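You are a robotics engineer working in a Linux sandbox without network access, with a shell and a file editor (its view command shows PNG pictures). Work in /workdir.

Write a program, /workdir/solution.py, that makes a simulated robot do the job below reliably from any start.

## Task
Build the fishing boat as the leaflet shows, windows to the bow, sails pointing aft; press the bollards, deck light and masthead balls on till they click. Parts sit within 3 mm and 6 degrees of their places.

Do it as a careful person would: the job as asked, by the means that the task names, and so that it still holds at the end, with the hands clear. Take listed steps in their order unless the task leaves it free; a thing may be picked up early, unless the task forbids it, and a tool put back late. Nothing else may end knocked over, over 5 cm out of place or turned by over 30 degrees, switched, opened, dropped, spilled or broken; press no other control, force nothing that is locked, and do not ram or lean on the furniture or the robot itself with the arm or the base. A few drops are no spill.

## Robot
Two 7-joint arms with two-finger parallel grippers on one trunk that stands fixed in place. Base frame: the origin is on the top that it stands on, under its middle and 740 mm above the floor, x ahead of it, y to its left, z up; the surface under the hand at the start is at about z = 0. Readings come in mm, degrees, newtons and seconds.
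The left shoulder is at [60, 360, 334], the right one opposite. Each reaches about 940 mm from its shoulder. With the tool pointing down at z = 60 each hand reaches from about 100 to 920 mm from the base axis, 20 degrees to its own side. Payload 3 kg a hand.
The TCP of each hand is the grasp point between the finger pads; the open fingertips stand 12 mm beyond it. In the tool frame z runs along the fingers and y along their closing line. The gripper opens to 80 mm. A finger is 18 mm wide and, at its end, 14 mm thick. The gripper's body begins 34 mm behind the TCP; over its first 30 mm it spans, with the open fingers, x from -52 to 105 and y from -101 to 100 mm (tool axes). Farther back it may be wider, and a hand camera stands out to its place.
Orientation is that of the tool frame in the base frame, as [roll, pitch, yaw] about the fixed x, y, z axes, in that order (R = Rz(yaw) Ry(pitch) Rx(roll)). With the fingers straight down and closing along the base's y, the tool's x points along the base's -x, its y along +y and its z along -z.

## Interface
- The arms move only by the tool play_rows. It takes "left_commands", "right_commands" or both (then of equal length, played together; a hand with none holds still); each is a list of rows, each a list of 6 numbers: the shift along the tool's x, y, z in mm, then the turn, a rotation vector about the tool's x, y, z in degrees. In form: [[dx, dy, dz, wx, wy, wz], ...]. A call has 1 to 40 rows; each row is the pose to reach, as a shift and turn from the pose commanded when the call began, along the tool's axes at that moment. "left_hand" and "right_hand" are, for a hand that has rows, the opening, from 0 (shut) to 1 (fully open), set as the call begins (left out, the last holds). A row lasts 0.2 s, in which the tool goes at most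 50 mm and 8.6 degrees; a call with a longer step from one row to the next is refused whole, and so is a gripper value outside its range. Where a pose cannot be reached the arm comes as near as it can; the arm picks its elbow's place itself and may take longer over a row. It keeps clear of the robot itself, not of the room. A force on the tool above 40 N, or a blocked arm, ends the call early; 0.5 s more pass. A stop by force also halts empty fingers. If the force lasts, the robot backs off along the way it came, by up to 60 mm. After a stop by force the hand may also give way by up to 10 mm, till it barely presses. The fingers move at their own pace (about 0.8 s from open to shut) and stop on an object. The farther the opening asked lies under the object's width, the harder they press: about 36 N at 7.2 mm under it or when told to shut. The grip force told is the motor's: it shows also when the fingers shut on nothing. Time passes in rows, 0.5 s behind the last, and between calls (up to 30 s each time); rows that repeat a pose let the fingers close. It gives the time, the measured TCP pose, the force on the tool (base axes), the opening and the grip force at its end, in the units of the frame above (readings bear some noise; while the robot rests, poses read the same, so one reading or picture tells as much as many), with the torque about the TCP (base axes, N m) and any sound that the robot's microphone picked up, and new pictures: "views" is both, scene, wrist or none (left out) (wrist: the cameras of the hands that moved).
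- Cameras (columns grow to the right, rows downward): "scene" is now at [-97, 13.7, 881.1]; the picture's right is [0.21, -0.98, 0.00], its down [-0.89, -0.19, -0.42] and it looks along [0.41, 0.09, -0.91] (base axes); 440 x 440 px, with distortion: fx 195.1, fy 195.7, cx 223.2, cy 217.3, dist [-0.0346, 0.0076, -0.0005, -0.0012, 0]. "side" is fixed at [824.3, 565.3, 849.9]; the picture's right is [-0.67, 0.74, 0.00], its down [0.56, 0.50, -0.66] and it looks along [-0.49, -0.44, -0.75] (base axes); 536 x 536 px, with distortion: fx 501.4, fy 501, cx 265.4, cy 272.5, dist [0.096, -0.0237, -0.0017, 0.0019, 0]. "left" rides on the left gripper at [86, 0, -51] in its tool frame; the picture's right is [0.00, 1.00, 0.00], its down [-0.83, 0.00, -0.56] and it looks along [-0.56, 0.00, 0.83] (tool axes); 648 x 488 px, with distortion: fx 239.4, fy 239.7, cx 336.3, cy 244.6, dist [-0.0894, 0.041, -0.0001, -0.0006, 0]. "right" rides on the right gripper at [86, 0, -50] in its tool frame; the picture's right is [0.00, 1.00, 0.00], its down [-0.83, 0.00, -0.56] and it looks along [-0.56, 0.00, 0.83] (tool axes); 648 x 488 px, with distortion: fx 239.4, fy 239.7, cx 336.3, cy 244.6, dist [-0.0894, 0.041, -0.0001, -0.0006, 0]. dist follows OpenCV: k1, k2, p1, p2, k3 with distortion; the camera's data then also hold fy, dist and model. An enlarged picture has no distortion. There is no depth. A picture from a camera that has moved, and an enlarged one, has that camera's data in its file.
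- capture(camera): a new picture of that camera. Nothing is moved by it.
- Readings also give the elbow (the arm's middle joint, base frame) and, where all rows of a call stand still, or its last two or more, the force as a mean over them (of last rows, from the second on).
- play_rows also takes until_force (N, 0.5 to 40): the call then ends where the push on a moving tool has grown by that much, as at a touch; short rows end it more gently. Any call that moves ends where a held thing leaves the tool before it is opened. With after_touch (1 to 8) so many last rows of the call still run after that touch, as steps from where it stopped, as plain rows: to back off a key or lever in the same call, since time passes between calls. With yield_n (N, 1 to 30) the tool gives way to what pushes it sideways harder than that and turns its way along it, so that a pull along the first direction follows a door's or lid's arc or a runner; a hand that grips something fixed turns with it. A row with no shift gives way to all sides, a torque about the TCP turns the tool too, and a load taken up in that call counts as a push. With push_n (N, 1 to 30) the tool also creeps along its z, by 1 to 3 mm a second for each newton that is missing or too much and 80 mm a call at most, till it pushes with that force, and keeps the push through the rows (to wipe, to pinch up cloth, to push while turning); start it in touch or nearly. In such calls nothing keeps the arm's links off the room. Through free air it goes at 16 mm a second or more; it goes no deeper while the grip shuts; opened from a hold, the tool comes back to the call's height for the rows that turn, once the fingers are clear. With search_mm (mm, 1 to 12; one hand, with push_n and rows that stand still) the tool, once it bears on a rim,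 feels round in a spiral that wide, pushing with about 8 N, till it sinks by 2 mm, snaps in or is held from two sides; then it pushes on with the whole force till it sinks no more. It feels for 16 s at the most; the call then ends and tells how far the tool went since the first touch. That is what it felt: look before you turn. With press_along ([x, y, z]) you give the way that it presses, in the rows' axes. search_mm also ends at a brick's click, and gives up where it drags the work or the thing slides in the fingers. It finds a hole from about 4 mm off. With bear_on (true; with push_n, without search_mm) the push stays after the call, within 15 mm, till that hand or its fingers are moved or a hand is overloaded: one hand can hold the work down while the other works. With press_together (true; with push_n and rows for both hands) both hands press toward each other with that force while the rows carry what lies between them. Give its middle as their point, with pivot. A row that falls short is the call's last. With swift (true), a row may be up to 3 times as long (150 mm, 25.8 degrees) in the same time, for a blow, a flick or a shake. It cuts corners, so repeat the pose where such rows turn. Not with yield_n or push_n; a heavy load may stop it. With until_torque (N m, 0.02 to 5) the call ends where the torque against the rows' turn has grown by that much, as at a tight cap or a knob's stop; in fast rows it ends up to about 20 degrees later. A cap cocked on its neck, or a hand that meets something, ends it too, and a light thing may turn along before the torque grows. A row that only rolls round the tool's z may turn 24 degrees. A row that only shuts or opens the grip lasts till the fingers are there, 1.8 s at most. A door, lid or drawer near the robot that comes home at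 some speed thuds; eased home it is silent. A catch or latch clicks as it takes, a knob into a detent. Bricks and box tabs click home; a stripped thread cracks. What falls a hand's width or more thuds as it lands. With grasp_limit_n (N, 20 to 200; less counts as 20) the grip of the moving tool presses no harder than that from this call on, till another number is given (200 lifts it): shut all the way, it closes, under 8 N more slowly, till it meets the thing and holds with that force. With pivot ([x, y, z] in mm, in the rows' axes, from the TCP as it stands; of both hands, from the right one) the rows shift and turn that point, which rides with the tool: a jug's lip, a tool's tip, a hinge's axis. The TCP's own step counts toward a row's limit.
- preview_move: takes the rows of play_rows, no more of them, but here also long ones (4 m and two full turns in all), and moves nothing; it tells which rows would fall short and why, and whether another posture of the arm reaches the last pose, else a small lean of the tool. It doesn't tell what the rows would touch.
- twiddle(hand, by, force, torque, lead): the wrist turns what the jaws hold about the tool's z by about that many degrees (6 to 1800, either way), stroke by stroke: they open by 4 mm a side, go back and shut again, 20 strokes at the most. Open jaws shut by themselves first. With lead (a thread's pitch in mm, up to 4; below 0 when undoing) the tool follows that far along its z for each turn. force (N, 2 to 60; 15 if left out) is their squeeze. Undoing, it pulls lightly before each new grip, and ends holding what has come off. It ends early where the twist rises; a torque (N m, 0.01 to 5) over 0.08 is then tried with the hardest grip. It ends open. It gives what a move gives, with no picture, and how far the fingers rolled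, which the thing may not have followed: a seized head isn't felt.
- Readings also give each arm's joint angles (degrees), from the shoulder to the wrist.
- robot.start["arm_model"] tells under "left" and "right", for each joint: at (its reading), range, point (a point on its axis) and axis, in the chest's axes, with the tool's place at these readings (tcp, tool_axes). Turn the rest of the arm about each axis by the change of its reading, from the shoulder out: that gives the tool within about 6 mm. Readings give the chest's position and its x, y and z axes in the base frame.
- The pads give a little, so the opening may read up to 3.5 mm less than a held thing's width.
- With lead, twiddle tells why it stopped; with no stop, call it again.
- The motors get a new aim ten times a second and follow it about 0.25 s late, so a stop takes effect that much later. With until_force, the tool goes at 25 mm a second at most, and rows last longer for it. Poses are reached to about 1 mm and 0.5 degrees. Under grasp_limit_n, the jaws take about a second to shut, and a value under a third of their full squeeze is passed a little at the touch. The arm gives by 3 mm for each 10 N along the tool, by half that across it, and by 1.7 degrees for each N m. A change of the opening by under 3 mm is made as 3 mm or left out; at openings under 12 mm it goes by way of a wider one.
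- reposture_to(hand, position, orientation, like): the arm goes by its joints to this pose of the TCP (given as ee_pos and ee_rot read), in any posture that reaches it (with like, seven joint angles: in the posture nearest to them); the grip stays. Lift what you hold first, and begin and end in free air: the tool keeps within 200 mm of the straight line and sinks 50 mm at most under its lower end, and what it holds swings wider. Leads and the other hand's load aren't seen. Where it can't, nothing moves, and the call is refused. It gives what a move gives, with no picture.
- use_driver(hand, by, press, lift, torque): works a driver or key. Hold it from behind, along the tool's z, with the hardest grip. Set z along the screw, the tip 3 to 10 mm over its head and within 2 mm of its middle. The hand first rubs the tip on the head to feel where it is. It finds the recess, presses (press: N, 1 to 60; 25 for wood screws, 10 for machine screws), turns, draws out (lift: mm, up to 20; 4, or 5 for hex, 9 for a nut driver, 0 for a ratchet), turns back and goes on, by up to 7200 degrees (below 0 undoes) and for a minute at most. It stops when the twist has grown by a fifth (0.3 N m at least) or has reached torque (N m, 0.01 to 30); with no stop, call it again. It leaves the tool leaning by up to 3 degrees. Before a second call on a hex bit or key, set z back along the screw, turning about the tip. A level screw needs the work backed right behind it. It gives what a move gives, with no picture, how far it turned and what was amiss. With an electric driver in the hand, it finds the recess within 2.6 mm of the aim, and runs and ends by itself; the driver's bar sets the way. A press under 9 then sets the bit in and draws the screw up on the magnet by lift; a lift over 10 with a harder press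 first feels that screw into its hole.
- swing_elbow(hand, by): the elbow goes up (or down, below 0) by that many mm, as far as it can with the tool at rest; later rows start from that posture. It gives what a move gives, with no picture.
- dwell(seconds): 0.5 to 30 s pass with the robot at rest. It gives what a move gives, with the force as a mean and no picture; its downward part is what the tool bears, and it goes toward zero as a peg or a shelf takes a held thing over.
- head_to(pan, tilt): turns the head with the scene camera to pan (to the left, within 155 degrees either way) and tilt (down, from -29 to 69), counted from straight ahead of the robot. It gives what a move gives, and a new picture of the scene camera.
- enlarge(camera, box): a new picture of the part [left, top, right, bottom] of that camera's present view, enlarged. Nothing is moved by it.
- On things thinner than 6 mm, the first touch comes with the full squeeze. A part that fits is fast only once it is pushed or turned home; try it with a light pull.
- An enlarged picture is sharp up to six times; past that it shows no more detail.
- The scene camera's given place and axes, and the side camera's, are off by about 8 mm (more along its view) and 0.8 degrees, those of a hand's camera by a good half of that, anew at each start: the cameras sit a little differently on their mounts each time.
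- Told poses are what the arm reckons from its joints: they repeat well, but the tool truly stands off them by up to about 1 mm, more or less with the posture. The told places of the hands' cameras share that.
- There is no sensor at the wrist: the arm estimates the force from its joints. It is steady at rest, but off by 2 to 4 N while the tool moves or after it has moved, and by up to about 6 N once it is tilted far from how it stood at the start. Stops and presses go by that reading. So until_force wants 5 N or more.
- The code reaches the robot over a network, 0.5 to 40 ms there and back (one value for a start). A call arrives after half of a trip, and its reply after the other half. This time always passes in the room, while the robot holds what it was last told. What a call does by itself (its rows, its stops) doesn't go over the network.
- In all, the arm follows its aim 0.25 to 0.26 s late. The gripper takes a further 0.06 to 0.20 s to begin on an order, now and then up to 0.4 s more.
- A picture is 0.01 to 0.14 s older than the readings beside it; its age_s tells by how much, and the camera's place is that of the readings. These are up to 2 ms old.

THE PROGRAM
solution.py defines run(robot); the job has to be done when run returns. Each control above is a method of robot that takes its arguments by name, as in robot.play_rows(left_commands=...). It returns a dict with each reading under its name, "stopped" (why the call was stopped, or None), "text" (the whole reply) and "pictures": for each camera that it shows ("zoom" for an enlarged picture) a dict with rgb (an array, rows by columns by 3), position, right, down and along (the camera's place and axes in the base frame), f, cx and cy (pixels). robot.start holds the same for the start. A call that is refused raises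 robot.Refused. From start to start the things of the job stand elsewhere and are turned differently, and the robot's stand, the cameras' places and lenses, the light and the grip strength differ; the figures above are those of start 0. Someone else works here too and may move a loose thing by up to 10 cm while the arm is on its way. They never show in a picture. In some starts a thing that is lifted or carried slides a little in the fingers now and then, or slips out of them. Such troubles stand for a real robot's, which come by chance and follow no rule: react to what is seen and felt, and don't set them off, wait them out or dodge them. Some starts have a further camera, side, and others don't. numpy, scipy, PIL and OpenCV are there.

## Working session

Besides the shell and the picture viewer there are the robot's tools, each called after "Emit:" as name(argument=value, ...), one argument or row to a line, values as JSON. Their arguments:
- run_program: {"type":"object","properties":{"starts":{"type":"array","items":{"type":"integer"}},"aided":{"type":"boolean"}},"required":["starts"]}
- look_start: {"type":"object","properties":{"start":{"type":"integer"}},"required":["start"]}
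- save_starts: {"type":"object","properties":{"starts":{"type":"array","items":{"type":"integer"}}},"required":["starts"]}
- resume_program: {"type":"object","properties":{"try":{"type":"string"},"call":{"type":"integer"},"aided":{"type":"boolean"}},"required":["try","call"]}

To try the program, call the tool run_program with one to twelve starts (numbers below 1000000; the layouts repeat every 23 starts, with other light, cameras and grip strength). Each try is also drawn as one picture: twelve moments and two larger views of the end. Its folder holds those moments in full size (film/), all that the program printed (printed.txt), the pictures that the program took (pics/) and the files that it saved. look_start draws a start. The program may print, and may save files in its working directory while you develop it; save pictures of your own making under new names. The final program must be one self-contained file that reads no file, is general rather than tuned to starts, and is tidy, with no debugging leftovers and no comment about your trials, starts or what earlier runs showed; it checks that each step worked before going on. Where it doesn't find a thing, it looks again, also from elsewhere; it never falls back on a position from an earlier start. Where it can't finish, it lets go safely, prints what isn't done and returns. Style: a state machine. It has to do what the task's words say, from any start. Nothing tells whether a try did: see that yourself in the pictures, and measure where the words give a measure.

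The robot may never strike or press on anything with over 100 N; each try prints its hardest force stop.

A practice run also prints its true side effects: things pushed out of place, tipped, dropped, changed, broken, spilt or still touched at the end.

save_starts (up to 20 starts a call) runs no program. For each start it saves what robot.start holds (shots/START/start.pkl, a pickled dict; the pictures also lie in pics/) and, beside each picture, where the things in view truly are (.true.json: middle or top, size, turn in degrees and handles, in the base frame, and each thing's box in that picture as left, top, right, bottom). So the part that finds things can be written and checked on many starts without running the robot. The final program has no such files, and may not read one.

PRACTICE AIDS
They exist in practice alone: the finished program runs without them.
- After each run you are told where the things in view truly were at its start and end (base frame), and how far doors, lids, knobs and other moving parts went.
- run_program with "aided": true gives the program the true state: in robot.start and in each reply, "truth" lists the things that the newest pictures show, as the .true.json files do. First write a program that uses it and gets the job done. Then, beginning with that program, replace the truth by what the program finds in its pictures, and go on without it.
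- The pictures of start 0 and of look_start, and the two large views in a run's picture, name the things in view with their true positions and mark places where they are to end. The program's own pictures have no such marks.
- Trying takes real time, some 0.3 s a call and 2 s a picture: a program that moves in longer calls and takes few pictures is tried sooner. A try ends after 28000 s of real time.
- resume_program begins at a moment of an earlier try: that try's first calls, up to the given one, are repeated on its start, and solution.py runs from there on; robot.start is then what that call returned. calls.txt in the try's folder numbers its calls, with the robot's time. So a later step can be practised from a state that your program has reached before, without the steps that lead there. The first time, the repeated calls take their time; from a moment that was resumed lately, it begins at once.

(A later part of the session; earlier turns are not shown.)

```bash
cd /workdir && cat src/j_builder.py
```

```text
# ---------------------------------------------------------------- the job

MID_LOOK = 35.0         # an empty hand takes a second look this high over its grip
LAST_LOOK = 3.0         # a held part gets a last look this high over its peg
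TRIAL_PRESS, GENTLE_PRESS, FIRM_PRESS = 9.0, 15.0, 29.0     # N: on a rim, against rubbing, and to make a part click
# Where to feel for a peg, from its measured place: along the camera's view, where that is least sure, and across.
FEELERS = ((0, 0), (1.7, 0), (-1.7, 0), (0, 1.7), (0, -1.7), (3.4, 0), (-3.4, 0), (0, 0))
LAMP_PLAY = 2.0         # how many degrees a lamp goes round the roof's post before it takes the roof along
TOLERANCES = (2.5, 3.5, 5.0)    # how proud (mm), how turned and how tipped (degrees) a fitted part may look
# Places under the hull's sides that don't show from above, each with the way to look from, in the hull's axes.
NOOKS = [((x, y * side, 10), (x / 250, side)) for x, y in ((-160, 25), (0, 58), (140, 20)) for side in (1, -1)]
ATTEMPTS = 40           # how often one step may look round, plan or recover


class State(enum.Enum):
    LOOK_ROUND = enum.auto()
    CALIBRATE = enum.auto()
    SEARCH = enum.auto()
    SURVEY = enum.auto()
    MAKE_ROOM = enum.auto()
    PLAN = enum.auto()
    APPROACH = enum.auto()
    TAKE = enum.auto()
    CARRY = enum.auto()
    SET_ASIDE = enum.auto()
    SIGHT = enum.auto()
    AIM = enum.auto()
    SET_ON = enum.auto()
    STRAIGHTEN = enum.auto()
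    PRESS = enum.auto()
    LIFT_OFF = enum.auto()
    LET_GO = enum.auto()
    PUSH_HOME = enum.auto()
    CHECK = enum.auto()
    RECOVER = enum.auto()
    PUT_DOWN = enum.auto()
    GIVE_UP = enum.auto()
    FINISH = enum.auto()
    DONE = enum.auto()


class Builder:
    """The state machine. Each state is a method that returns the next state."""

    def __init__(self, robot):
        self.world = World(robot.start)
        self.hands = {arm: Hand(robot, self.world, arm) for arm in self.world.arms}
        self.planner = Planner(self.world)
        self.scout = Scout(robot, self.world)
        self.scout.measure_table(self.scout.head_view(robot.start["pictures"]["scene"]), 250)
        self.uncalibrated = list(self.hands.values())
        self.todo = list(STEPS)
        self.put_off = set()        # the steps that there is no way to do till something else has been cleared away
        self.cramped = None         # the parts to be set aside ahead of their turn, with the tries left for each
        self.berth = None           # where the hull goes to make room for one of them; it is moved only once
        self.attempts = Counter()   # at each step, since the last one was done
        self.rounds = 0             # how often the head has looked round
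        self.feelers = []           # the offsets that are left to try for its peg
        self.setbacks = 0           # how often the held part's way had to be planned anew
        self.rejected = False       # the step's part is on the boat, but has to be taken and set on again
        self.pushes = 0             # how often the fingertips have pressed on it
        self.felt = False           # they have felt how high it stands
        self.trouble = None         # the latest thing that went wrong
        self.hints = []             # where lost parts may well be: (point, how far round it)
        self.overview = None        # the head's picture of the table
        self.unconfirmed = []       # the things that a hand's camera is still to look at
        self.nooks = []             # the places under the hull's sides that it is still to look into
        self.part = None            # the part in work
        self.transfer = None        # the plan for it
        self.hand = self.uncalibrated[0]        # the hand that carries it out
        self.views = []             # close views of the part before it is gripped
        self.seat = None            # where the part is to end, as last measured

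    def run(self, state=State.LOOK_ROUND):
        while state is not State.DONE:
            self.planner.picks_left = MOST_PICKS if state is State.PLAN else np.inf
            if state in (State.LOOK_ROUND, State.PLAN, State.RECOVER):
                self.attempts[self.step] += 1
                state = state if self.attempts[self.step] <= ATTEMPTS else State.GIVE_UP
            try:
                state = getattr(self, state.name.lower())()
            except Exception as trouble:        # whatever it is, the hands have to get clear
                self.trouble, state = trouble, State.RECOVER

    @property
    def step(self):
        """The leaflet's next step, passing over those that are put off and those that build on them."""
        free = (step for k, step in enumerate(self.todo) if step not in self.put_off
                and all(math.dist(step.seat[:2], under.seat[:2]) > 25 for under in self.todo[:k]))
        return next(free, self.todo[0])

    @property
    def target(self):
        return self.transfer.place.pose @ inverse(self.transfer.hold["grip"])

    def can_rest(self, hand, rest):
        return hand.stands_at(rest) or self.world.arm_room(hand.arm, rest, hand.arm.spheres, [hand.load])[0] > -LEEWAY

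    def park(self, hand, rests=None):
        for rest in self.planner.rests(hand.arm) if rests is None else rests:
            if self.can_rest(hand, rest):
                return hand.travel(rest)
        raise Blocked(f"no place to park the {hand.name} arm")

    def go(self, reach, idle):
        """Parks the other arm and travels to the reach, which is not tried again if that fails."""
        hand, other = self.hands[reach.arm], self.hands[self.world.other(reach.arm)]
        try:
            if not self.can_rest(other, idle):
                self.park(hand)
            self.park(other, [idle])
            hand.travel(reach.posture)
        except Blocked:
            self.world.refused[reach.arm].append(reach.posture)
            raise
        return hand

    def go_best(self, find_reach, hands=None):
        """Sends the hand with the cheapest reach there; returns that hand, or None if neither has a reach."""
        options = []
        for hand in hands or [hand for hand in self.hands.values() if not hand.load]:
            for idle in self.planner.idles(hand.arm):
                reach = find_reach(hand.arm, idle)
                if reach:
                    options.append((reach.cost + self.planner.parking(hand.arm, idle), reach, idle))
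                    break
        return self.go(*min(options, key=lambda option: option[0])[1:]) if options else None

    def go_and_look(self, point, distance, hands=None, **how):
        return self.go_best(lambda arm, idle: self.planner.viewpoint(arm, point, distance, idle=idle, **how), hands)

    def look_round(self):
        """With the arms out of the way, in another place each time, the head finds the hull, rack and leaflet."""
        self.rounds += 1
        for hand in self.hands.values():
            self.park(hand, np.roll(self.planner.rests(hand.arm), 3 - 3 * self.rounds, 0))
        self.overview = self.scout.head_zoom()
        if not self.scout.find_furniture(self.overview):
            raise Trouble("the hull, the rack or the leaflet is not to be seen")
        self.scout.measure_table(self.overview, 250)
        self.world.unknown = min(self.world.unknown, 110.0)
        self.unconfirmed = [self.world.rack]
        return State.CALIBRATE if self.uncalibrated else State.SEARCH

    def calibrate(self):
        """One hand learns how its camera sits, from three views of the hull."""
        hand, hull = self.uncalibrated[0], self.world.hull.pose
        middle = carry(hull, DECK * UP)
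        hull_views, finger_views = [], []
        for side in ((-1, 0), (0.4, -hand.arm.side), (0.4, hand.arm.side)):
            if self.go_and_look(middle, 240, [hand], slants=(20, 10), side=side, skip=[self.world.hull]):
                hull_views.append(self.scout.wide(hand))
                finger_views.append(hand.look(hand.pose[:3, 3], 62))
        hull = calibrate(hand, hull, hull_views, finger_views) if len(hull_views) > 1 else None
        if hull is None:
            raise Trouble(f"the {hand.name} camera's pictures of the hull don't agree")
        if len(self.uncalibrated) == len(self.hands):
            self.scout.realign(self.overview, hull)
        self.uncalibrated.remove(hand)
        self.scout.scan(hand)
        if self.uncalibrated:
            return State.CALIBRATE
        self.scout.note_bare(self.overview)
        return State.SEARCH

    def next_target(self):
        """The point of the table where a missing part is likeliest to be."""
        spots = [(point, 25.0) for point, radius in self.scout.spots(self.overview) if radius < 65 and not self.hints]
        target = self.scout.next_target([*self.hints, *spots, (self.world.hull.pose[:3, 3], 300.0)])
        if target is None:
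            self.scout.start_over()
            self.scout.tumbled |= {part.kind for part in self.world.parts.values() if part.pose is None}
            self.attempts[self.step] += ATTEMPTS // 4
            self.nooks = list(NOOKS)
            raise Trouble("a part is nowhere to be seen")
        return target

    def look_under_hull(self, nook, side):
        hull = self.world.hull.pose
        return self.go_and_look(carry(hull, nook), 220, slants=(40, 30, 50, 20), side=hull[:2, :2] @ side)

    def search(self):
        """Looks at one more piece of the table, till the rack has been seen from near by and every part is found."""
        if self.world.complete and not self.unconfirmed:
            if self.world.unknown:
                self.scout.map_clutter()
            self.hints, self.nooks = [], []
            return State.SURVEY if self.cramped is None else State.PLAN
        if self.nooks:
            hand = self.look_under_hull(*self.nooks.pop())
        else:
            hand = self.go_and_look(self.unconfirmed.pop().pose[:3, 3] if self.unconfirmed else self.next_target(), 350)
        if hand and not self.scout.scan(hand):
            return State.LOOK_ROUND
        return State.SEARCH

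    def miss(self, part, point, reach):
        """Notes that a part has to be looked for round a point, and its new place surveyed."""
        part.local = part.parent = self.cramped = None
        self.rejected, self.pushes, self.felt = False, 0, False
        self.scout.lost |= {step for step in self.todo if self.world.parts[step] is part}
        self.hints.append((point, reach))
        self.scout.start_over()
        return State.SEARCH

    def survey(self):
        """Finds the parts that the growing boat would box in, and whether the hull shuts one of them in already."""
        planner, parts, bare = self.planner, self.world.parts, self.scout.cells[self.scout.bare]
        steps = [step for step in self.todo if planner.boxed_in(self.todo, step, bare)]
        self.cramped = {parts[step]: 4 for step in steps}
        for step in steps if self.berth is None else ():
            if planner.stuck(self.todo, step, bare):
                self.berth = planner.better_berth(self.todo, parts[step], bare)
                return State.PLAN if self.berth is None else State.MAKE_ROOM
        return State.PLAN

    def make_room(self):
        """Slides the hull a little over the table, holding it by the rim of its hold."""
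        hull, berth = self.world.hull, self.berth
        planned, self.cramped, self.berth = hull.pose, None, None
        hand = self.go_best(self.planner.rim_grip)
        if hand:
            hand.release(RIM_OPENING)
            if not self.scout.scan(hand):
                return State.LOOK_ROUND
            hand.dive()
            if not hand.glide(hull.pose @ inverse(planned) @ raised(hand.pose, -APPROACH), 5, until_force=10):
                raise Blocked("the fingers didn't get round the rim of the hold")
            hand.play(STANDSTILL, 0)
            grip = inverse(hull.pose) @ hand.pose
            hand.glide(berth @ grip, 2, until_force=20)
            moved = hand.pose @ inverse(grip)
            hull.put(frame(moved[:3, 3] * [1, 1, 0], yaw_of(moved)))
            hull.evidence, self.unconfirmed = 0.0, [hull]
            hand.release(RIM_OPENING)
            hand.withdraw()
        self.berth = berth
        return State.SEARCH

    def next_transfer(self):
        """What brings the job on: saving a part from being boxed in, the step itself, or making the step possible."""
        planner, parts, bare = self.planner, self.world.parts, self.scout.cells[self.scout.bare]
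        for step in self.todo[1:]:
            transfer = self.cramped.get(parts[step]) and planner.staging(self.todo, step, bare)
            if transfer:
                self.cramped[parts[step]] -= 1
                return transfer
        part = parts[self.step]
        neighbours = [step for step in self.todo if parts[step].parent is None and parts[step] is not part
                      and gap(parts[step].pose, part.pose) < 150]
        clearings = filter(None, (planner.staging(self.todo, step, bare, twice=False) for step in neighbours))
        return (planner.fitting(self.step) or (part.parent is None and planner.staging(self.todo, self.step, bare))
                or min(clearings, key=lambda way: way.cost + gap(way.part.pose, part.pose) / 4, default=None))

    def plan(self):
        if self.hand.load:
            self.transfer.place = None
            self.setbacks += 1
            return State.CARRY
        if not self.world.complete:
            return State.SEARCH
        self.part = self.world.parts[self.step]
        if self.part.parent is self.world.hull and not self.rejected:
            return State.CHECK
        self.transfer = self.next_transfer()
        if not self.transfer:
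            step = self.step
            if not any(self.world.refused.values()):
                self.put_off.add(step)
            self.world.forget_refusals()
            self.unconfirmed = [self.world.parts[step]]
            self.attempts[step] += ATTEMPTS // 5
            raise Trouble(f"no way to bring the {step.name} to its place")
        self.part, self.hand = self.transfer.part, self.hands[self.transfer.pick.arm]
        return State.APPROACH

    def approach(self):
        """Goes to where the part is expected, and makes sure that it still lies there."""
        hand, part, transfer, hold = self.hand, self.part, self.transfer, self.transfer.hold
        planned = transfer.pick.pose @ inverse(hold["stance"])
        self.go(transfer.pick, transfer.idle)
        hand.release(hold["opening"])
        if not self.scout.scan(hand):
            return State.LOOK_ROUND
        if part.pose is not None and gap(part.pose, planned) > 15:
            return State.SEARCH
        view = part.pose is not None and self.scout.find_again(hand, part)
        if not view:
            return self.miss(part, planned[:3, 3], 100.0)
        found = aligned(part.kind, part.pose, planned)
        room = self.planner.hand_room((found @ hold["stance"])[None], APPROACH, hold["opening"], [part],
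< truncated lines 293-314 >
...ase(hold["opening"])
            self.world.refused[hand.arm].append(self.transfer.pick.posture)
            raise Trouble("the grip missed the part")
        if not hand.withdraw(**({"until_force": 14} if parent else {})) and parent:
            hand.way_out = top
            hand.glide(pose @ hand.grip, 5, until_force=10)
            hand.let_go(hold["opening"], pose, parent)
            if part.kind.clicks:        # it is fast after all
                return self.tick_off()
            raise Blocked("the part didn't come free")
        self.setbacks = 0
        return State.CARRY

    def replan_place(self, choices):
        """Finds a new way to put the part down as it sits in the fingers, or else lets the table undo its sag."""
        hand, transfer = self.hand, self.transfer
        idles = [transfer.idle, *self.planner.idles(hand.arm)]
        for grip, targets in [*((hand.grip, targets) for targets in choices), (hand.first_grip, self.free_spots())]:
            transfer.hold["grip"] = grip
            for drop, idle in itertools.product((0, 2, 4), idles):
                place = self.planner.placing(hand.arm, self.part, transfer.hold, targets.raised(drop), idle)
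                if place:
                    hand.grip, transfer.targets, transfer.place, transfer.idle = grip, targets.raised(drop), place, idle
                    return
        self.world.forget_refusals()
        raise Blocked("no way to put the part down")

    def free_spots(self):
        return self.planner.free_spots(self.part, self.scout.cells[self.scout.bare])

    def carry(self):
        """Brings the held part over its target, and looks how it sits in the fingers.

        A part that has twice failed to go on is rather set aside, to be gripped anew.
        """
        transfer = self.transfer
        if transfer.place is None:
            seats, spots = self.planner.seats(self.step), self.free_spots()
            anew = self.setbacks > 1 and not self.step.racked
            self.replan_place([spots] if transfer.targets.aside else [spots, seats] if anew else [seats, spots])
        self.go(transfer.place, transfer.idle)
        if transfer.targets.aside and self.setbacks:
            return State.SET_ASIDE
        self.scout.measure_grip(self.hand)
        if self.has_slid():
            return State.PLAN
        self.feelers = list(FEELERS)
        return State.SET_ASIDE if transfer.targets.aside else State.SIGHT

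    def has_slid(self):
        """Whether the part sits so differently in the fingers that the plan no longer holds."""
        transfer, grip, index = self.transfer, self.hand.grip, self.transfer.place.index
        room = self.planner.hand_room((self.target @ grip)[None], transfer.targets.heights[index],
                                      transfer.hold["width"] + RELEASE_PLAY, [self.part])[0]
        return room <= -LEEWAY or gap(transfer.hold["grip"], grip) > 6 or angle(transfer.hold["grip"], grip) > 7

    def set_aside(self):
        """Lowers the part on to the table, to take it anew from there."""
        hand, part, transfer = self.hand, self.part, self.transfer
        hand.dive()
        hand.glide(shifted(self.target, 7 * UP) @ hand.grip, 5, until_force=8)
        hand.glide(shifted(self.target, -1 * UP) @ hand.grip, 1.5, until_force=6)
        if gap(part.pose, self.target) > 6:
            if self.setbacks:
                return State.PUT_DOWN
            raise Trouble("something lies where the part was to be set down")
        hand.let_go(transfer.hold["width"] + RELEASE_PLAY, transfer.targets.rests[transfer.place.index])
        if lean_of(part.pose) > 45:
            self.scout.tumbled.add(part.kind)
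        self.cramped.pop(part, None)
        return State.PLAN

    def sight(self):
        """Measures the seat from above. The hand draws back from a masthead, which the held part would hide."""
        hand = self.hand
        if self.step.on in (FORE_MAST, AFT_MAST):
            hand.glide(shifted(hand.pose, 25 * np.cross(hand.pose[:3, 1], UP)), 10, until_force=10)
        wide = self.scout.wide(hand)
        if self.scout.track(wide, self.world.hull) is False:
            return State.LOOK_ROUND
        self.seat = self.scout.measure_seat(hand, self.step, wide)
        if self.step.kind.swivels:
            self.seat = self.seat @ frame(yaw=50 * round(yaw_of(inverse(self.seat) @ self.target) / 50))
        hand.dive()
        return State.AIM

    def seated_tool(self, height):
        """The tool's pose with the held part that high over its seat."""
        return aligned(self.part.kind, self.seat, self.part.pose) @ frame(height * UP) @ self.hand.grip

    def height(self):
        """How high the held part is over its seat."""
        return (inverse(self.seat) @ self.part.pose)[2, 3]

    def last_height(self):
        """How high over its seat the held part is to be let go."""
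        return max(self.target[2, 3] - self.seat[2, 3], 0) + 0.6

    def aim(self):
        """Brings the held part close over its peg, looking again at how it sits in the fingers."""
        hand, across = self.hand, self.hand.pose[:3, 1]
        feeler = np.dot(self.feelers.pop(0), [np.cross(across, UP), across])
        for _ in range(3):
            if not hand.glide(shifted(self.seated_tool(self.step.slide + LAST_LOOK), feeler), 8, until_force=14):
                self.world.refused[hand.arm].append(self.transfer.place.posture)
                raise Blocked(f"something is in the way over the {self.step.name}'s place")
            self.scout.measure_grip(hand)
            if self.has_slid():
                hand.withdraw()
                return State.PLAN
            aimed = shifted(self.seated_tool(self.height()), feeler)
            if gap(hand.pose, aimed) < 0.7 and angle(hand.pose, aimed) < 1.5:
                break
        hand.tare()
        return State.PRESS if self.step.kind.clicks else State.SET_ON

    def sink(self, height, pace):
        """Goes down along the peg till the held part is that high over its seat, or meets something."""
        self.hand.glide(shifted(self.hand.pose, (height - self.height()) * self.seat[:3, 2]), pace, until_force=7)

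    def bear_down(self, force, travel):
        """Presses on the held part, and looks whether it has given way in the fingers instead."""
        self.hand.press(force, travel)
        if not self.hand.clicked:
            self.scout.measure_grip(self.hand, pressed=True)

    def lower(self, height, pace):
        """Brings the held part down to that height, pressing gently where it rubs; tells whether it got there."""
        for _ in range(4):
            self.sink(height, pace)
            stop = self.height()
            if stop > height + 1:
                self.bear_down(GENTLE_PRESS, min(stop - height, 5))
            if self.height() < height + 1 or self.height() > stop - 3:
                break
        return self.height() < height + 2.5

    def set_on(self):
        """Slides the part down its peg, slowly at first."""
        end = self.last_height()
        if self.lower(max(self.step.slide - 4.5, end), 1.5) and (self.lower(end, 2.5) or self.height() < end + 10):
            return State.STRAIGHTEN if self.step.on is CABIN_ROOF and abs(self.turn()) > 2 else State.LET_GO
        return State.LIFT_OFF

    def straighten(self):
        """Turns the roof back in the play of its post, by the lamp that is held on its peg."""
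        roof, turn = self.world.parts[CABIN_ROOF], self.turn()
        straight = roof.pose @ frame(yaw=-turn)
        goal = straight @ frame(yaw=-LAMP_PLAY * np.sign(turn)) @ inverse(roof.pose) @ self.seat
        self.hand.glide(shifted(self.hand.pose, (goal - self.part.pose)[:3, 3] * [1, 1, 0]), 1, until_force=7)
        roof.put(straight, roof.parent)
        self.seat = self.world.seat(self.step)
        return State.LET_GO

    def press(self):
        """Presses the held part on: lightly till it is past the rim of its peg, and only then firmly."""
        self.sink(self.last_height() + 1, 1.5)
        for force, depth in ((TRIAL_PRESS if self.feelers else FIRM_PRESS, 2.5), (FIRM_PRESS, 4)):
            self.bear_down(force, self.height() + 0.6)
            if self.hand.clicked:
                break
            if self.height() > self.step.slide - depth:
                return State.LIFT_OFF
        return State.LET_GO

    def lift_off(self):
        """The part has met the rim of its peg: lifts it, to try a little to the side."""
        self.hand.withdraw()
        if not self.feelers:
            raise Trouble(f"the {self.step.name} doesn't go on")
        return State.SIGHT

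    def let_go(self):
        seat = aligned(self.part.kind, self.seat, self.world.hull.pose)
        self.rejected, self.pushes, self.felt = False, 0, False
        self.hand.let_go(self.transfer.hold["width"] + RELEASE_PLAY, seat, self.world.hull)
        return State.CHECK

    def push_home(self):
        """Presses the part on with the shut fingertips, which also feel how high it stands."""
        part = self.part
        self.pushes += 1
        hand = self.go_best(lambda arm, idle: self.planner.prod(arm, part, idle))
        if hand:
            self.hand = hand
            hand.release(0)
            self.scout.track(self.scout.wide(hand), self.world.hull)
            hand.dive()
            hand.clicked = False
            top, tip = part.shape.high * UP, FINGERTIP * UP
            hand.grope(shifted(hand.pose, carry(part.pose, top + 5 * UP) - carry(hand.pose, tip)), 5, 8)
            hand.tare()
            hand.press(FIRM_PRESS if part.kind.clicks else GENTLE_PRESS, 12 + max(self.faults()[0], 0))
            if part.kind.clicks:
                part.put(shifted(part.pose, (carry(hand.pose, tip) - carry(part.pose, top)) * UP), self.world.hull)
                self.felt = True
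            hand.withdraw()
        return State.CHECK

    def turn(self):
        """By how much the step's part is turned from its seat; for a side lamp, the roof that carries it."""
        part = self.world.parts[CABIN_ROOF] if self.step.on is CABIN_ROOF else self.part
        return part.kind.period and wrap(yaw_of(part.local), part.kind.period)

    def faults(self):
        """How far the step's part stands proud of its seat, and by how much it is turned and tipped."""
        return np.array([self.part.local[2, 3] - self.step.seat[2], abs(self.turn()), lean_of(self.part.local)])

    def look_from_abeam(self, part, distance):
        """Takes a free hand to see a part on the boat from the side, a sail from half aft; the view, or None."""
        hull = self.world.hull.pose
        side = hull[:2, 1] * np.sign(part.local[1, 3].round(-1) or -hull[:2, 1] @ hull[:2, 3])
        side = side - part.kind.swivels * part.pose[:2, 0]
        hand = self.go_and_look(carry(part.pose, part.shape.middle), distance, slants=(40, 30, 50, 20), side=side,
                                skip=[part])
        if hand:
            self.scout.track(self.scout.wide(hand), self.world.hull)
            return self.scout.close_view(hand, part, 14)
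        return None

    def inspect(self):
        """Measures the part on the boat, from a second side if one picture leaves doubt; tells whether it is there."""
        step, part, kind = self.step, self.part, self.step.kind
        views = [self.scout.close_view(self.hand, part, 14)]
        if step.on is CABIN_ROOF:
            self.scout.measure_carrier(views, self.world.parts[CABIN_ROOF])
        if not kind.swivels:
            sighting = self.scout.measure_fitted(views, step, self.world.seat(step))
            plain = sighting.credible and self.scout.plainly_faced(views, part)
            if (kind.clicks and sighting.cover > 0.4) or (plain and (self.faults() <= TOLERANCES).all()):
                return True
        view = self.look_from_abeam(part, 200)
        sighting = self.scout.measure_fitted([*views, view] if view else views, step, self.world.seat(step))
        return sighting.cover > 0.25 and (kind.clicks or sighting.share > 0.3)

    def check(self):
        """A part is in place once it has clicked, or is seen or felt there. Else it is pressed, retaken or sought."""
        step, part = self.step, self.part
        if not (step.kind.clicks and self.hand.clicked):
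            if not (self.faults()[0] > -3.5 if self.felt else self.inspect()):
                return self.miss(part, part.pose[:3, 3], 150.0)
            proud, turned, tipped = self.faults() > TOLERANCES
            if self.pushes < 2 and (proud or tipped or step.kind.clicks):
                return State.PUSH_HOME
            if turned or tipped or step.kind.clicks or self.faults()[0] > 5:
                self.rejected = True
                return State.PLAN
        return self.tick_off()

    def tick_off(self):
        self.part.local = frame(self.step.seat, yaw_of(self.part.local))
        self.todo.remove(self.step)
        self.attempts, self.put_off, self.rejected, self.hand.clicked = Counter(), set(), False, False
        self.world.forget_refusals()
        return State.PLAN if self.todo else State.FINISH

    def recover(self):
        """Gets the hands into free air, notes a part that has slipped, and picks the job up from what is known."""
        hand = self.hand
        if isinstance(self.trouble, Slipped) and hand.load:
            self.scout.tumbled.add(self.part.kind)
            if hand.still_holds():
                return State.PUT_DOWN
            hand.load = None
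            self.miss(self.part, hand.pose[:3, 3], 80.0)
        for hand in self.hands.values():
            hand.withdraw()
        return State.LOOK_ROUND if self.uncalibrated else State.SEARCH

    def put_down(self):
        """Lowers the held part till it touches, however it hangs: over a free spot, unless it is low down already."""
        hand, part = self.hand, self.part
        if hand.way_out == -np.inf:
            with contextlib.suppress(Blocked):
                self.replan_place([self.free_spots()])
                self.go(self.transfer.place, self.transfer.idle)
            hand.dive()
        hand.grope(shifted(hand.pose, -hand.pose[2, 3] * UP), 3, 8)
        hand.let_go(self.transfer.hold["width"] + PICK_PLAY, part.pose)
        self.scout.tumbled.add(part.kind)
        return self.miss(part, hand.pose[:3, 3], 80.0)

    def give_up(self):
        """Puts down what is held, and tells what is not done."""
            self.recover()
            if self.hand.load:
                self.put_down()
        print(f"Not done: {', '.join(step.name for step in self.todo)} ({self.trouble}).")
        return State.FINISH

    def finish(self):
        for hand in self.hands.values():
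                self.park(hand)
        return State.DONE


def run(robot):
    Builder(robot).run()
```

```bash
cd /workdir && cat src/g_plan.py
```

```text
# ---------------------------------------------------------------- choosing hand, grip and postures

APPROACH = 75.0         # a hand comes straight down on a part from this high, and goes up again
HOVER = 25.0            # a held part waits this high over its peg
HAND_ROOM = 8.0         # what a hand likes to have round it among things
LEEWAY = 2.5            # how much of its margin it gives up where there is no other way
PICK_PLAY, RELEASE_PLAY = 12.0, 7.0     # how much wider than the part the fingers open
PAD_MIDDLE = frame([0, 0, 4])
TILTS = (0, 15, -15, 28, -28, 40, -40, 50, -50, 62, -62, 75, 90)
MOST_PICKS = 4000       # how many picks are tried for a step before it is taken that there is no way
DETOUR = 15.0           # the cost of having to take a part a second time
HULL_SLIDE, HULL_TURN = 40.0, 20.0      # how far the hull is moved and turned where it shuts a part in
RIM_OPENING = 68.0      # the fingers' opening round the rim of its hold
# A way to take a part: the tool's pose in the base frame, in the part's axes, and there once the fingers have shut.
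PICK = np.dtype([("cost", float), ("tool", float, (4, 4)), ("stance", float, (4, 4)), ("grip", float, (4, 4)),
                 ("width", float), ("opening", float), ("lean", float), ("dip", float), ("sound", bool)])


@dataclass
class Reach:
    """A tool pose that an arm can take, with the posture from which it comes straight down to it."""

    arm: Arm
    cost: float
    index: int
    pose: np.ndarray
    posture: np.ndarray


@dataclass
class Targets:
    """Poses in which a part may be let go, with their costs and the heights of the ways down to them."""

    poses: np.ndarray
    costs: np.ndarray
    heights: np.ndarray
    rests: np.ndarray = None    # for those on the table: the poses that the part settles into

    @property
    def aside(self):
        return self.rests is not None

    def raised(self, by):
        return Targets(raised(self.poses, by), self.costs, self.heights, self.rests)


@dataclass
class Transfer:
    """How to take a part from where it is to a target."""

    part: Thing
    targets: Targets
    cost: float
    hold: np.void           # a PICK
    pick: Reach
    place: Reach
    idle: np.ndarray        # the other arm's posture meanwhile


def likenesses(kind):
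    """The turns that leave a part looking the same."""
    return np.array([frame(yaw=yaw) for yaw in np.arange(0, 360, kind.period or 15)])


def aligned(kind, pose, like):
    """The pose, turned about its own z as near to `like` as leaves the part looking the same."""
    turn = inverse(pose) @ like
    yaw = math.degrees(math.atan2(turn[1, 0] - turn[0, 1], turn[0, 0] + turn[1, 1]))
    return pose @ frame(yaw=kind.period * round(yaw / kind.period) if kind.period else yaw)


def tippings(shape, rest):
    """Poses on an edge of its foot, from which a part falls back into that rest."""
    corners, poses = carry(rest, shape.corners), []
    for way in circle(1, 0, count=4):
        edge = (corners[corners[:, 2] < 1] @ way).max()
        lean = min(0.7 * math.degrees(math.atan2(edge, carry(rest, shape.middle)[2])), 40)
        pose = frame(edge * way, rotation=spin(lean * np.cross(UP, way))) @ frame(-edge * way) @ rest
        poses.append(shifted(pose, -carry(pose, shape.corners)[:, 2].min() * UP))
    return poses


def slant(poses):
    """How far from straight down the fingers point."""
    return np.degrees(np.arccos(np.clip(-poses[..., 2, 2], -1, 1)))


def hand_bottoms(poses, openings):
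    """How low the hand reaches at the tool poses, its margin included."""
    centres = hand_centres(poses, np.broadcast_to(openings, len(poses)))
    return np.min(centres[..., 2] - HAND["radius"] - HAND["room"], 1)


def letting_go(poses, widths, aside):
    """Tool poses for letting go of a part, raised where the hand would meet the table; and what each costs."""
    drops = np.maximum(0.5 - hand_bottoms(poses, widths + RELEASE_PLAY), 0)
    useless = (slant(poses) > 95) | (np.abs(poses[:, 2, 1]) > 0.3) | (drops > 12 * aside)
    return raised(poses, drops), np.where(useless, np.inf, drops ** 2 / 6)


def awkwardness(arm, q):
    tight = np.maximum(25 - np.minimum(q - arm.low, arm.high - q), 0)
    return (np.sum(tight ** 2, -1) / 200 + np.maximum(60 - q[..., 3], 0) / 6
            + np.abs(q[..., 2]) / 45 + np.abs(q[..., 4]) / 70 + 3 * (np.abs(q[..., 4]) > 90))


def pad_overlaps(grips, reach, heights):
    """Along how many mm of a side's height the pads bear within `reach` of its middle; the grips are in its axes."""
    overlaps = []
    for inwards in (-3, 0, 3):
        along = np.clip(grips[:, 0, 3] + inwards, -reach, reach)[:, None]
        points = np.stack(np.broadcast_arrays(along, 0, np.arange(*heights, 0.5)), -1) - grips[:, None, :3, 3]
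        x, _, z = np.moveaxis(points @ grips[:, :3, :3], -1, 0)
        overlaps.append(0.5 * np.sum((np.abs(x) < 8) & (z > -4.5) & (z < 10.5), 1))
    return np.max(overlaps, 0)


def level_sides(part):
    """The sides across which the fingers can close about level: (the part's like pose, side, the tool's yaw)."""
    found, sides = {}, [*part.kind.sides, *(side for side in part.kind.flatwise if (part.pose @ side.axes)[2, 0] > 0.9)]
    for steepest, turn, side, flip in itertools.product((0.15, 0.35), likenesses(part.kind), sides, (0, 180)):
        x, y, z = (part.pose @ turn @ side.axes)[:3, 1]
        yaw = math.degrees(math.atan2(-x, y)) + flip
        if abs(z) < steepest:
            found.setdefault(round(yaw / 5) % 72, (part.pose @ turn, side, yaw))
    return list(found.values())


def picks(kind, like, side, yaw, options, rough=False):
    """The picks by one side of a part, raised where the hand would meet what the part rests on.

    options: rows of (tilt, height, offset, lean, roll, skew, shift). With a lean, the hand comes down aslant; with the
    last three, the fingers push the part into line as they shut. A rough pick may pinch a round part off its middle.
    """
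    axes, width, length, heights, swing = side.axes, side.width, side.length, side.heights, abs(side.swing)
    tilt, height, offset, lean, roll, skew, shift = options.T
    none = np.zeros(len(options))
    _, across, rise = (frame(yaw=-yaw) @ like @ axes)[:3, 1]
    slope = math.degrees(math.atan(rise / across)) * (abs(rise) > (0.06 if length > 3 else 0.15))
    aims = nudges(np.c_[carry(like @ axes, np.c_[offset, none, height]), none, none, none + yaw])
    aims = aims @ frame(rotation=spin([slope, 0, 0]))
    tilted = frame(rotation=FINGERS_DOWN) @ nudges(np.outer(tilt, np.eye(6)[4])) @ inverse(PAD_MIDDLE)
    askew = nudges(np.outer(skew, np.eye(6)[5])) @ nudges(np.c_[none, shift, none, roll, none, none])
    opening = (width + PICK_PLAY + 2 * np.abs(shift) + np.hypot(roll, skew) * (0.15 + width / 200) + 0.6 * swing
               + 0.5 * abs(slope))
    found = np.zeros(len(options), PICK)
    found["width"], found["opening"] = width, np.minimum(opening, 80)
    floor = carry(like, kind.shape.corners)[:, 2].min()
    aims = raised(aims, np.maximum(floor + 1 - hand_bottoms(aims @ askew @ tilted, found["opening"]), 0))
    found["tool"] = aims @ askew @ tilted
    found["stance"] = inverse(like) @ found["tool"]
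    found["grip"] = inverse(like @ frame(yaw=side.swing)) @ aims @ tilted
    higher_pad = raised(aims, (width / 2 + np.abs(shift)) * np.abs(np.radians(roll))) @ tilted
    flank = length / 2 - 2 - width / 100 * np.abs(skew) - 0.3 * np.abs(shift)   # its end swings away as it lines up
    overlap, pinch = (pad_overlaps(inverse(like @ axes) @ higher_pad, np.maximum(flank, reach), heights)
                      for reach in (0, 0.15 * width * (rough and not length)))
    flaw = np.maximum(side.bite - np.maximum(overlap, pinch), 0) + np.maximum(opening - 84, 0)
    cocked = (side.dip > 0) * (np.abs(tilt) + np.hypot(roll, skew))     # a cloth would turn flush with the fingertip
    found["sound"], found["lean"], found["dip"] = (flaw == 0) & (rough | (cocked == 0)), lean, side.dip
    unusual = 0.3 * (axes[1, 1] < 1) if length else 5 * np.sqrt(1 - axes[1, 1])
    spinning = np.maximum(np.abs(offset) - flank - 2 if length else np.abs(skew) - 15, 0)   # it may spin out instead
    found["cost"] = (np.abs(tilt) / 7 + np.abs(height - np.clip(side.holds[0], *heights)) / 7 + unusual
                     + np.abs(offset) / (3 + length / 6) + np.maximum(9 - overlap, 0) / 1.5 + 10 * flaw + cocked / 3
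                     + np.hypot(roll, skew) / 6 + np.abs(shift) / 6 + spinning / 2 + lean + (swing + abs(slope)) / 4)
    return found


def crowding(room, enough=HAND_ROOM):
    """What a lack of room costs."""
    return 0.4 * (enough - room) + 4 * np.maximum(-room, 0)


class Planner:
    """Finds reaches and transfers that keep clear of the world."""

    def __init__(self, world):
        self.world = world
        self.picks_left = np.inf    # how many more may be tried for the question in hand

    def rests(self, arm):
        """Postures with the hand drawn up out of the way, the best first."""
        q = np.array([(turn, lean, 0, 105, 0, 75 - lean, -45) for turn in (0, -40, 25, -80, 50)
                      for lean in (-45, -25, -5)], float)
        bulk = arm.bulk[arm.bulk["link"] > 1]
        return q[self.world.room(arm.centres(q, bulk), bulk) > TRAVEL_ROOM - 1]

    def idles(self, arm):
        """A few such postures for the other arm."""
        return self.rests(self.world.other(arm))[::3]

    def parking(self, arm, idle):
        """What it costs to bring the other arm into the posture `idle`."""
        return np.abs(idle - self.world.postures[self.world.other(arm)]).max() / 100

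    def hand_room(self, poses, heights, openings, skip=(), enough=HAND_ROOM, lean=0.0):
        """The least room that a hand has as it comes down to each tool pose; it may end right over something."""
        heights, openings, lean = (np.broadcast_to(value, len(poses)) for value in (heights, openings, lean))
        room = np.full(len(poses), enough)
        for share in fractions(heights, 13) ** 1.4:
            alive = np.flatnonzero(room > -LEEWAY)
            centres = hand_centres(raised(poses[alive], share * heights[alive], lean[alive]), openings[alive])
            found = self.world.room(centres, HAND, skip, enough)
            counts = (found < 0) | (share * heights[alive] > 10) | (heights[alive] == 0)
            room[alive] = np.where(counts, np.minimum(room[alive], found), room[alive])
        return room

    def hand_costs(self, poses, heights, openings, skip=(), enough=HAND_ROOM):
        """For each tool pose, what the hand's lack of room costs; infinite if it can't come down to it."""
        room = self.hand_room(poses, heights, openings, skip, enough)
        return np.where(room >= 0, crowding(room, enough), np.inf)

    def reach(self, arm, poses, costs, heights, skip=(), idle=None, near=None, limit=np.inf, lean=0.0):
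        """The cheapest of the tool poses to which the arm can come straight down from those heights."""
        heights, lean = (np.broadcast_to(value, len(poses)) for value in (heights, lean))
        usable = np.flatnonzero(costs < limit)
        index, q = arm.postures(poses[usable])
        index = usable[index]
        near = self.world.postures[arm] if near is None else near
        cost = costs[index] + awkwardness(arm, q) + np.abs(q - near).max(1) / 120
        order = np.flatnonzero((cost < limit) & (arm.slack(q) > 5))
        order = order[np.argsort(cost[order])]
        order = np.r_[order[:24], order[24::1 + len(order) // 600]]
        for some in np.split(order, range(24, len(order), 150)) if len(order) else ():
            at, room = q[some], self.world.arm_room(arm, q[some], arm.bulk, skip, idle)
            for share in fractions(heights, 30)[1:]:
                some, at, room = some[room > -LEEWAY], at[room > -LEEWAY], room[room > -LEEWAY]
                if len(some):
                    ahead = arm.follow(at, raised(poses, share * heights, lean)[index[some]])
                    smooth = (np.abs(ahead - at).max(1) < 16) & (arm.slack(ahead) > 4)
                    at = np.where(smooth[:, None], ahead, at)
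                    room = np.minimum(room, np.where(smooth, self.world.arm_room(arm, at, arm.bulk, skip, idle), -99))
            total = np.where((room > -LEEWAY) & self.world.untried(arm, at, 20),
                             cost[some] + 0.4 * crowding(room, TRAVEL_ROOM), np.inf)
            if np.isfinite(total).any():
                best = total.argmin()
                return Reach(arm, total[best], index[some[best]], poses[index[some[best]]], at[best])
        return None

    def viewpoint(self, arm, point, distance, slants=(10, 25, 40), skip=(), side=None, idle=None):
        """A reach from which the hand's camera has the point in free view; `side` is the way to look from."""
        sight = CAMERA_MOUNT[:3, 3] + distance * CAMERA_MOUNT[:3, :3] @ unit([0, -0.1, 1])
        options = grid(np.array(slants, float), np.arange(0.0, 360, 20))
        poses = np.array([tool_pose(point, yaw, 28 - aslant) @ frame(-sight) for aslant, yaw in options])
        eyes = (poses @ CAMERA_MOUNT)[:, :3, 3]
        costs = np.abs(options[:, 0] - slants[0]) / 15 + 2.5 * self.hand_costs(poses, 0, 80, enough=TRAVEL_ROOM)
        if side is not None:
            costs += 4 * (1 - unit((eyes - point)[:, :2]) @ unit(side))
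        screens = self.world.screens(skip)
        costs += [10 * screened(eye, np.array([point], float), screens, 6)[0] for eye in eyes]
        return self.reach(arm, poses, costs, 0, idle=idle)

    def prod(self, arm, part, idle):
        """A reach that puts the shut fingertips on top of a part."""
        top = carry(part.pose, part.shape.high * UP) + 3 * UP
        options = grid([0.0, 10.0, -10.0], np.arange(0.0, 360, 15))
        poses = np.array([tool_pose(top, yaw, tilt) @ frame([0, 0, -FINGERTIP]) for tilt, yaw in options])
        costs = np.abs(options[:, 0]) / 4 + self.hand_costs(poses, APPROACH, 0, [part])
        return self.reach(arm, poses, costs, APPROACH, [part], idle)

    def rim_grip(self, arm, idle):
        """A reach that puts the fingers round the rim of the hull's hold."""
        options = grid(span(24, 8), [0.0, 180.0])
        poses = self.world.hull.pose @ [tool_pose([HOLD + x, 0, DECK + FINGERTIP + 2], yaw) for x, yaw in options]
        costs = np.abs(options[:, 0] + 16) / 16 + self.hand_costs(poses, APPROACH, RIM_OPENING)
        return self.reach(arm, poses, costs, APPROACH, idle=idle)

    def seats(self, step):
        """The targets on the boat for a step. A sail may first go on its mast turned, to be taken anew from there."""
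        turns = likenesses(step.kind)
        detours = np.zeros(len(turns))
        if step.kind.swivels and self.world.parts[step].parent is not self.world.hull:
            turns, detours = [frame(yaw=yaw) for yaw in (0, 50, -50, 100, -100, 150, -150)], [0, *[DETOUR] * 6]
        early = np.repeat(np.array(step.early, float), len(turns))
        poses = np.tile(self.world.hull.pose @ frame(step.seat) @ turns, (len(step.early), 1, 1))
        return Targets(raised(poses, early), early / 12 + np.tile(detours, len(step.early)),
                       np.maximum(step.slide + HOVER - early, 50))

    def free_spots(self, part, bare):
        """The targets on the table, out of the bare points, that leave the most room to take the part again."""
        world = self.world
        bare = bare[world.on_table(bare, 90) & (bare[:, 0] > 120)]
        away = np.linalg.norm(bare[:, :2] - part.pose[:2, 3], axis=1)
        low = world.clearance(bare + 10 * UP, part.shape.radius + 50, [part]) - part.shape.radius
        worth = low + 0.5 * world.clearance(bare + 100 * UP, 150, [part]) - away / 30
        for arm in world.arms:
            worth -= np.maximum(np.abs(np.linalg.norm((bare - arm.shoulder)[:, :2], axis=1) - 500) - 200, 0) / 8
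        worth[(low < 12) | (away < 30)] = -np.inf
        rests = part.kind.rests if lean_of(part.pose) > 60 else part.kind.usual_rests
        rests = [rest @ turn for rest, _ in rests if lean_of(rest) < 112 or min(lean_of(rest), lean_of(part.pose)) > 150
                 for turn in (np.eye(4), frame(yaw=180))[:1 + (lean_of(rest) > 45 and part.kind.period < 360)]]
        ways = [(rest, rest, lean_of(rest) / 8) for rest in rests]
        ways += [(pose, rest, lean_of(rest) / 8 + 3) for rest in rests if lean_of(rest) < lean_of(part.pose) - 45
                 for pose in tippings(part.shape, rest)]
        found, most = [], worth.max(initial=-np.inf)
        while np.isfinite(worth).any() and len(found) < 5 * 12 * len(ways):
            spot = bare[worth.argmax()]
            found += [(frame(spot, yaw) @ pose, frame(spot, yaw) @ rest, cost + (most - worth.max()) / 5)
                      for pose, rest, cost in ways for yaw in range(0, 360, 30)]
            worth[np.linalg.norm(bare - spot, axis=1) < 110] = -np.inf
        poses, rests = (np.reshape([way[k] for way in found], (-1, 4, 4)) for k in (0, 1))
        return Targets(poses, np.array([way[2] for way in found]), np.full(len(found), APPROACH), rests)

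    def placing(self, arm, part, hold, targets, idle=None, near=None, limit=np.inf):
        """The best reach that puts the held part on one of the targets."""
        poses, costs = letting_go(targets.poses @ hold["grip"], hold["width"], targets.aside)
        costs += targets.costs
        some = costs < limit
        costs[some] += self.hand_costs(poses[some], targets.heights[some], hold["width"] + RELEASE_PLAY, [part])
        some = costs < limit
        costs[some] += np.where(self.hand_room(poses[some], 0, hold["width"], [part]) < -0.5, np.inf, 0)
        return self.reach(arm, poses, costs, targets.heights, [part], idle, near, limit)

    def lift(self, part):
        """How far a part has to be lifted to come free."""
        fitted = [step for step, own in self.world.parts.items() if own is part and part.parent is self.world.hull]
        return max([APPROACH, *(step.slide + HOVER for step in fitted)])

    def square_picks(self, part):
        """The picks that hold a part squarely, in groups of one grip."""
        found = np.concatenate([
            picks(part.kind, like, side, yaw, grid(TILTS, side.holds, span(0.3 * side.length - 4, 8), *[[0]] * 4))
            for like, side, yaw in level_sides(part)] or [np.zeros(0, PICK)])
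        found = found[found["sound"]]
        found["cost"] += self.hand_costs(found["tool"], self.lift(part), found["opening"])
        found = found[np.isfinite(found["cost"])]
        grips = np.unique(found["grip"].round(1) + 0.0, axis=0, return_inverse=True)[1].ravel()
        return [found[grips == k] for k in np.unique(grips)]

    def rough_picks(self, part, targets):
        """Picks that are good enough to set a part aside on those targets, in groups; bred from random ones."""
        random, found = np.random.default_rng(0), [np.zeros(0, PICK)]
        sides = level_sides(part)
        for like, side, yaw in sides:
            length, (low, high) = side.length, side.heights
            bounds = np.array([(-36, low - 5, -length / 2 - 9, 0, -16, -42, -28),
                               (66, high + 8, length / 2 + 9, 1.4, 16, 42, 28)])
            parents = max(12, 200 // len(sides))
            options = random.uniform(*bounds, (30 * parents, 7))
            options[:, 3] *= random.random(len(options))
            options[:, 4:] *= random.random((len(options), 3)) < 0.5
            for scatter in 0.08 * 0.85 ** np.arange(12):
                tried = picks(part.kind, like, side, yaw, options, rough=True)
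                room = self.hand_room(tried["tool"], APPROACH, tried["opening"], lean=tried["lean"])
                tried["cost"] += crowding(room)
                found.append(tried[tried["sound"] & (room > -LEEWAY)])
                options = np.repeat(options[np.argsort(tried["cost"])[:parents]], 10, 0)
                change = random.normal(0, scatter, options.shape) * (random.random(options.shape) < 0.5)
                options = np.clip(options + change * np.ptp(bounds, axis=0), *bounds)
        found = np.concatenate(found)
        found = found[np.argsort(found["cost"])]
        found = found[np.sort(np.unique(np.round(7 * found["tool"][:, :3, :3]) + 0.0, axis=0, return_index=True)[1])]
        outlook = np.full(len(found), np.inf)
        for k in np.unique(targets.poses[:, 2].round(1) + 0.0, axis=0, return_index=True)[1]:
            costs = letting_go(targets.poses[k] @ found["grip"], found["width"], True)[1]
            outlook = np.minimum(outlook, found["cost"] + costs + targets.costs[k])
        found = found[np.argsort(outlook)[:np.isfinite(outlook).sum()]]
        return [found[k:k + 30] for k in range(0, len(found), 30)]

    def transfer(self, part, targets, groups=None):
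        """The cheapest way to bring the part to one of the targets, or None."""
        best = None
        groups = sorted(self.square_picks(part) if groups is None else groups, key=lambda group: group["cost"].min())
        rests = {arm: self.idles(arm) for arm in self.world.arms}
        for choice, group, arm in itertools.product(range(4), groups, self.world.arms):
            if choice >= len(rests[arm]) or (choice and best and best.cost < 16):
                continue
            idle = rests[arm][choice]
            base = 2 * choice + self.parking(arm, idle)
            spare = (best.cost if best else np.inf) - base
            if spare < group["cost"].min() + 2 or self.picks_left <= 0:
                continue
            self.picks_left -= 1
            pick = self.reach(arm, group["tool"], group["cost"], self.lift(part), [part], idle, limit=spare - 1,
                              lean=group["lean"])
            if pick:
                hold = group[pick.index].copy()
                place = self.placing(arm, part, hold, targets, idle, pick.posture, spare - pick.cost)
                if place and pick.cost + place.cost < spare:
                    best = Transfer(part, targets, base + pick.cost + place.cost, hold, pick, place, idle)
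        return best

    def fitting(self, step):
        """The cheapest transfer that puts a step's part on the boat, in its place or fit to be set straight."""
        part, targets, hull = self.world.parts[step], self.seats(step), self.world.hull
        while True:
            transfer = self.transfer(part, targets)
            if transfer is None or targets.costs[transfer.place.index] < DETOUR:
                return transfer
            turned = targets.poses[transfer.place.index]
            with self.world.supposing({part: (turned, hull)}):
                if self.fitting(step):
                    return transfer
            targets.costs[targets.poses[:, :3, 0] @ turned[:3, 0] > 0.99] = np.inf

    def ahead(self, todo, step):
        """The world as it will be when that step's turn has come."""
        hull = self.world.hull
        return self.world.supposing({self.world.parts[earlier]: (hull.pose @ frame(earlier.seat), hull)
                                     for earlier in todo[:todo.index(step)]})

    def staging(self, todo, step, bare, twice=True):
        """A transfer that sets a step's part down where it can be taken to its seat, or else be set down once more."""
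        part, stopovers = self.world.parts[step], []
        targets = self.free_spots(part, bare)
        groups = self.rough_picks(part, targets)
        for _ in range(8):
            transfer = self.transfer(part, targets, groups)
            if transfer is None:
                break
            rest = targets.rests[transfer.place.index]
            with self.ahead(todo, step), self.world.supposing({part: (rest, None)}):
                if self.fitting(step):
                    return transfer
            stopovers.append((transfer, rest))
            near = np.linalg.norm(targets.rests[:, :3, 3] - rest[:3, 3], axis=1) < 60
            alike = np.abs(targets.rests[:, :3, :3] - rest[:3, :3])[..., 2 * (not part.kind.period)].max(1) < 0.7
            targets.costs[near] += np.where(alike[near], np.inf, 2)
            targets.costs[np.abs(targets.rests[:, 2, :3] @ rest[2, :3]) > 0.9] += 3 * (lean_of(rest) > 45)
        for transfer, rest in stopovers[:3 * twice]:
            with self.world.supposing({part: (rest, None)}):
                if self.staging(todo, step, bare, twice=False):
                    return transfer
        return None

    def cost_aside(self, part, bare):
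        targets = self.free_spots(part, bare)
        transfer = self.transfer(part, targets, self.rough_picks(part, targets))
        return transfer.cost if transfer else np.inf

    def boxed_in(self, todo, step, bare):
        """Whether a step's part will be out of the hands' reach, or much harder to take, when its turn comes."""
        part = self.world.parts[step]
        with self.ahead(todo, step):
            if self.fitting(step):
                return False
            later = self.cost_aside(part, bare)
        return later == np.inf or self.cost_aside(part, bare) < later - 3

    def alone(self, part):
        """The world without the other parts."""
        return self.world.supposing({other: (frame(-1000 * UP), None)
                                     for other in self.world.parts.values() if other is not part})

    def stuck(self, todo, step, bare):
        """Whether a step can't be done even by setting its part aside while no other part is in the way."""
        with self.ahead(todo, step):
            if self.fitting(step):
                return False
        with self.alone(self.world.parts[step]):
            return not self.staging(todo, step, bare)

    def better_berth(self, todo, part, bare):
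        """A pose near by for the hull in which it leaves most room round a part, and no step is stuck; or None."""
        world, hull, skin = self.world, self.world.hull, HULL.shape.surface(8)
        if not any(self.rim_grip(arm, idle) for arm in world.arms for idle in self.idles(arm)):
            return None
        found = []
        for shift, turn in itertools.product(circle(HULL_SLIDE, 0, count=12), (0, HULL_TURN, -HULL_TURN)):
            way = [shifted(hull.pose, share * shift) @ frame(yaw=share * turn) for share in (0.5, 1)]
            if all(world.clearance(carry(pose, skin), 10, world.riders(hull)).min() > 8 for pose in way):
                with self.alone(part), world.supposing({hull: (way[-1], None)}):
                    found.append((self.cost_aside(part, bare) + abs(turn) / 20, way[-1]))
        for cost, pose in sorted(found, key=lambda option: option[0])[:6]:
            with world.supposing({hull: (pose, None)}):
                if cost < np.inf and not any(self.stuck(todo, step, bare) for step in todo):
                    return pose
        return None
```

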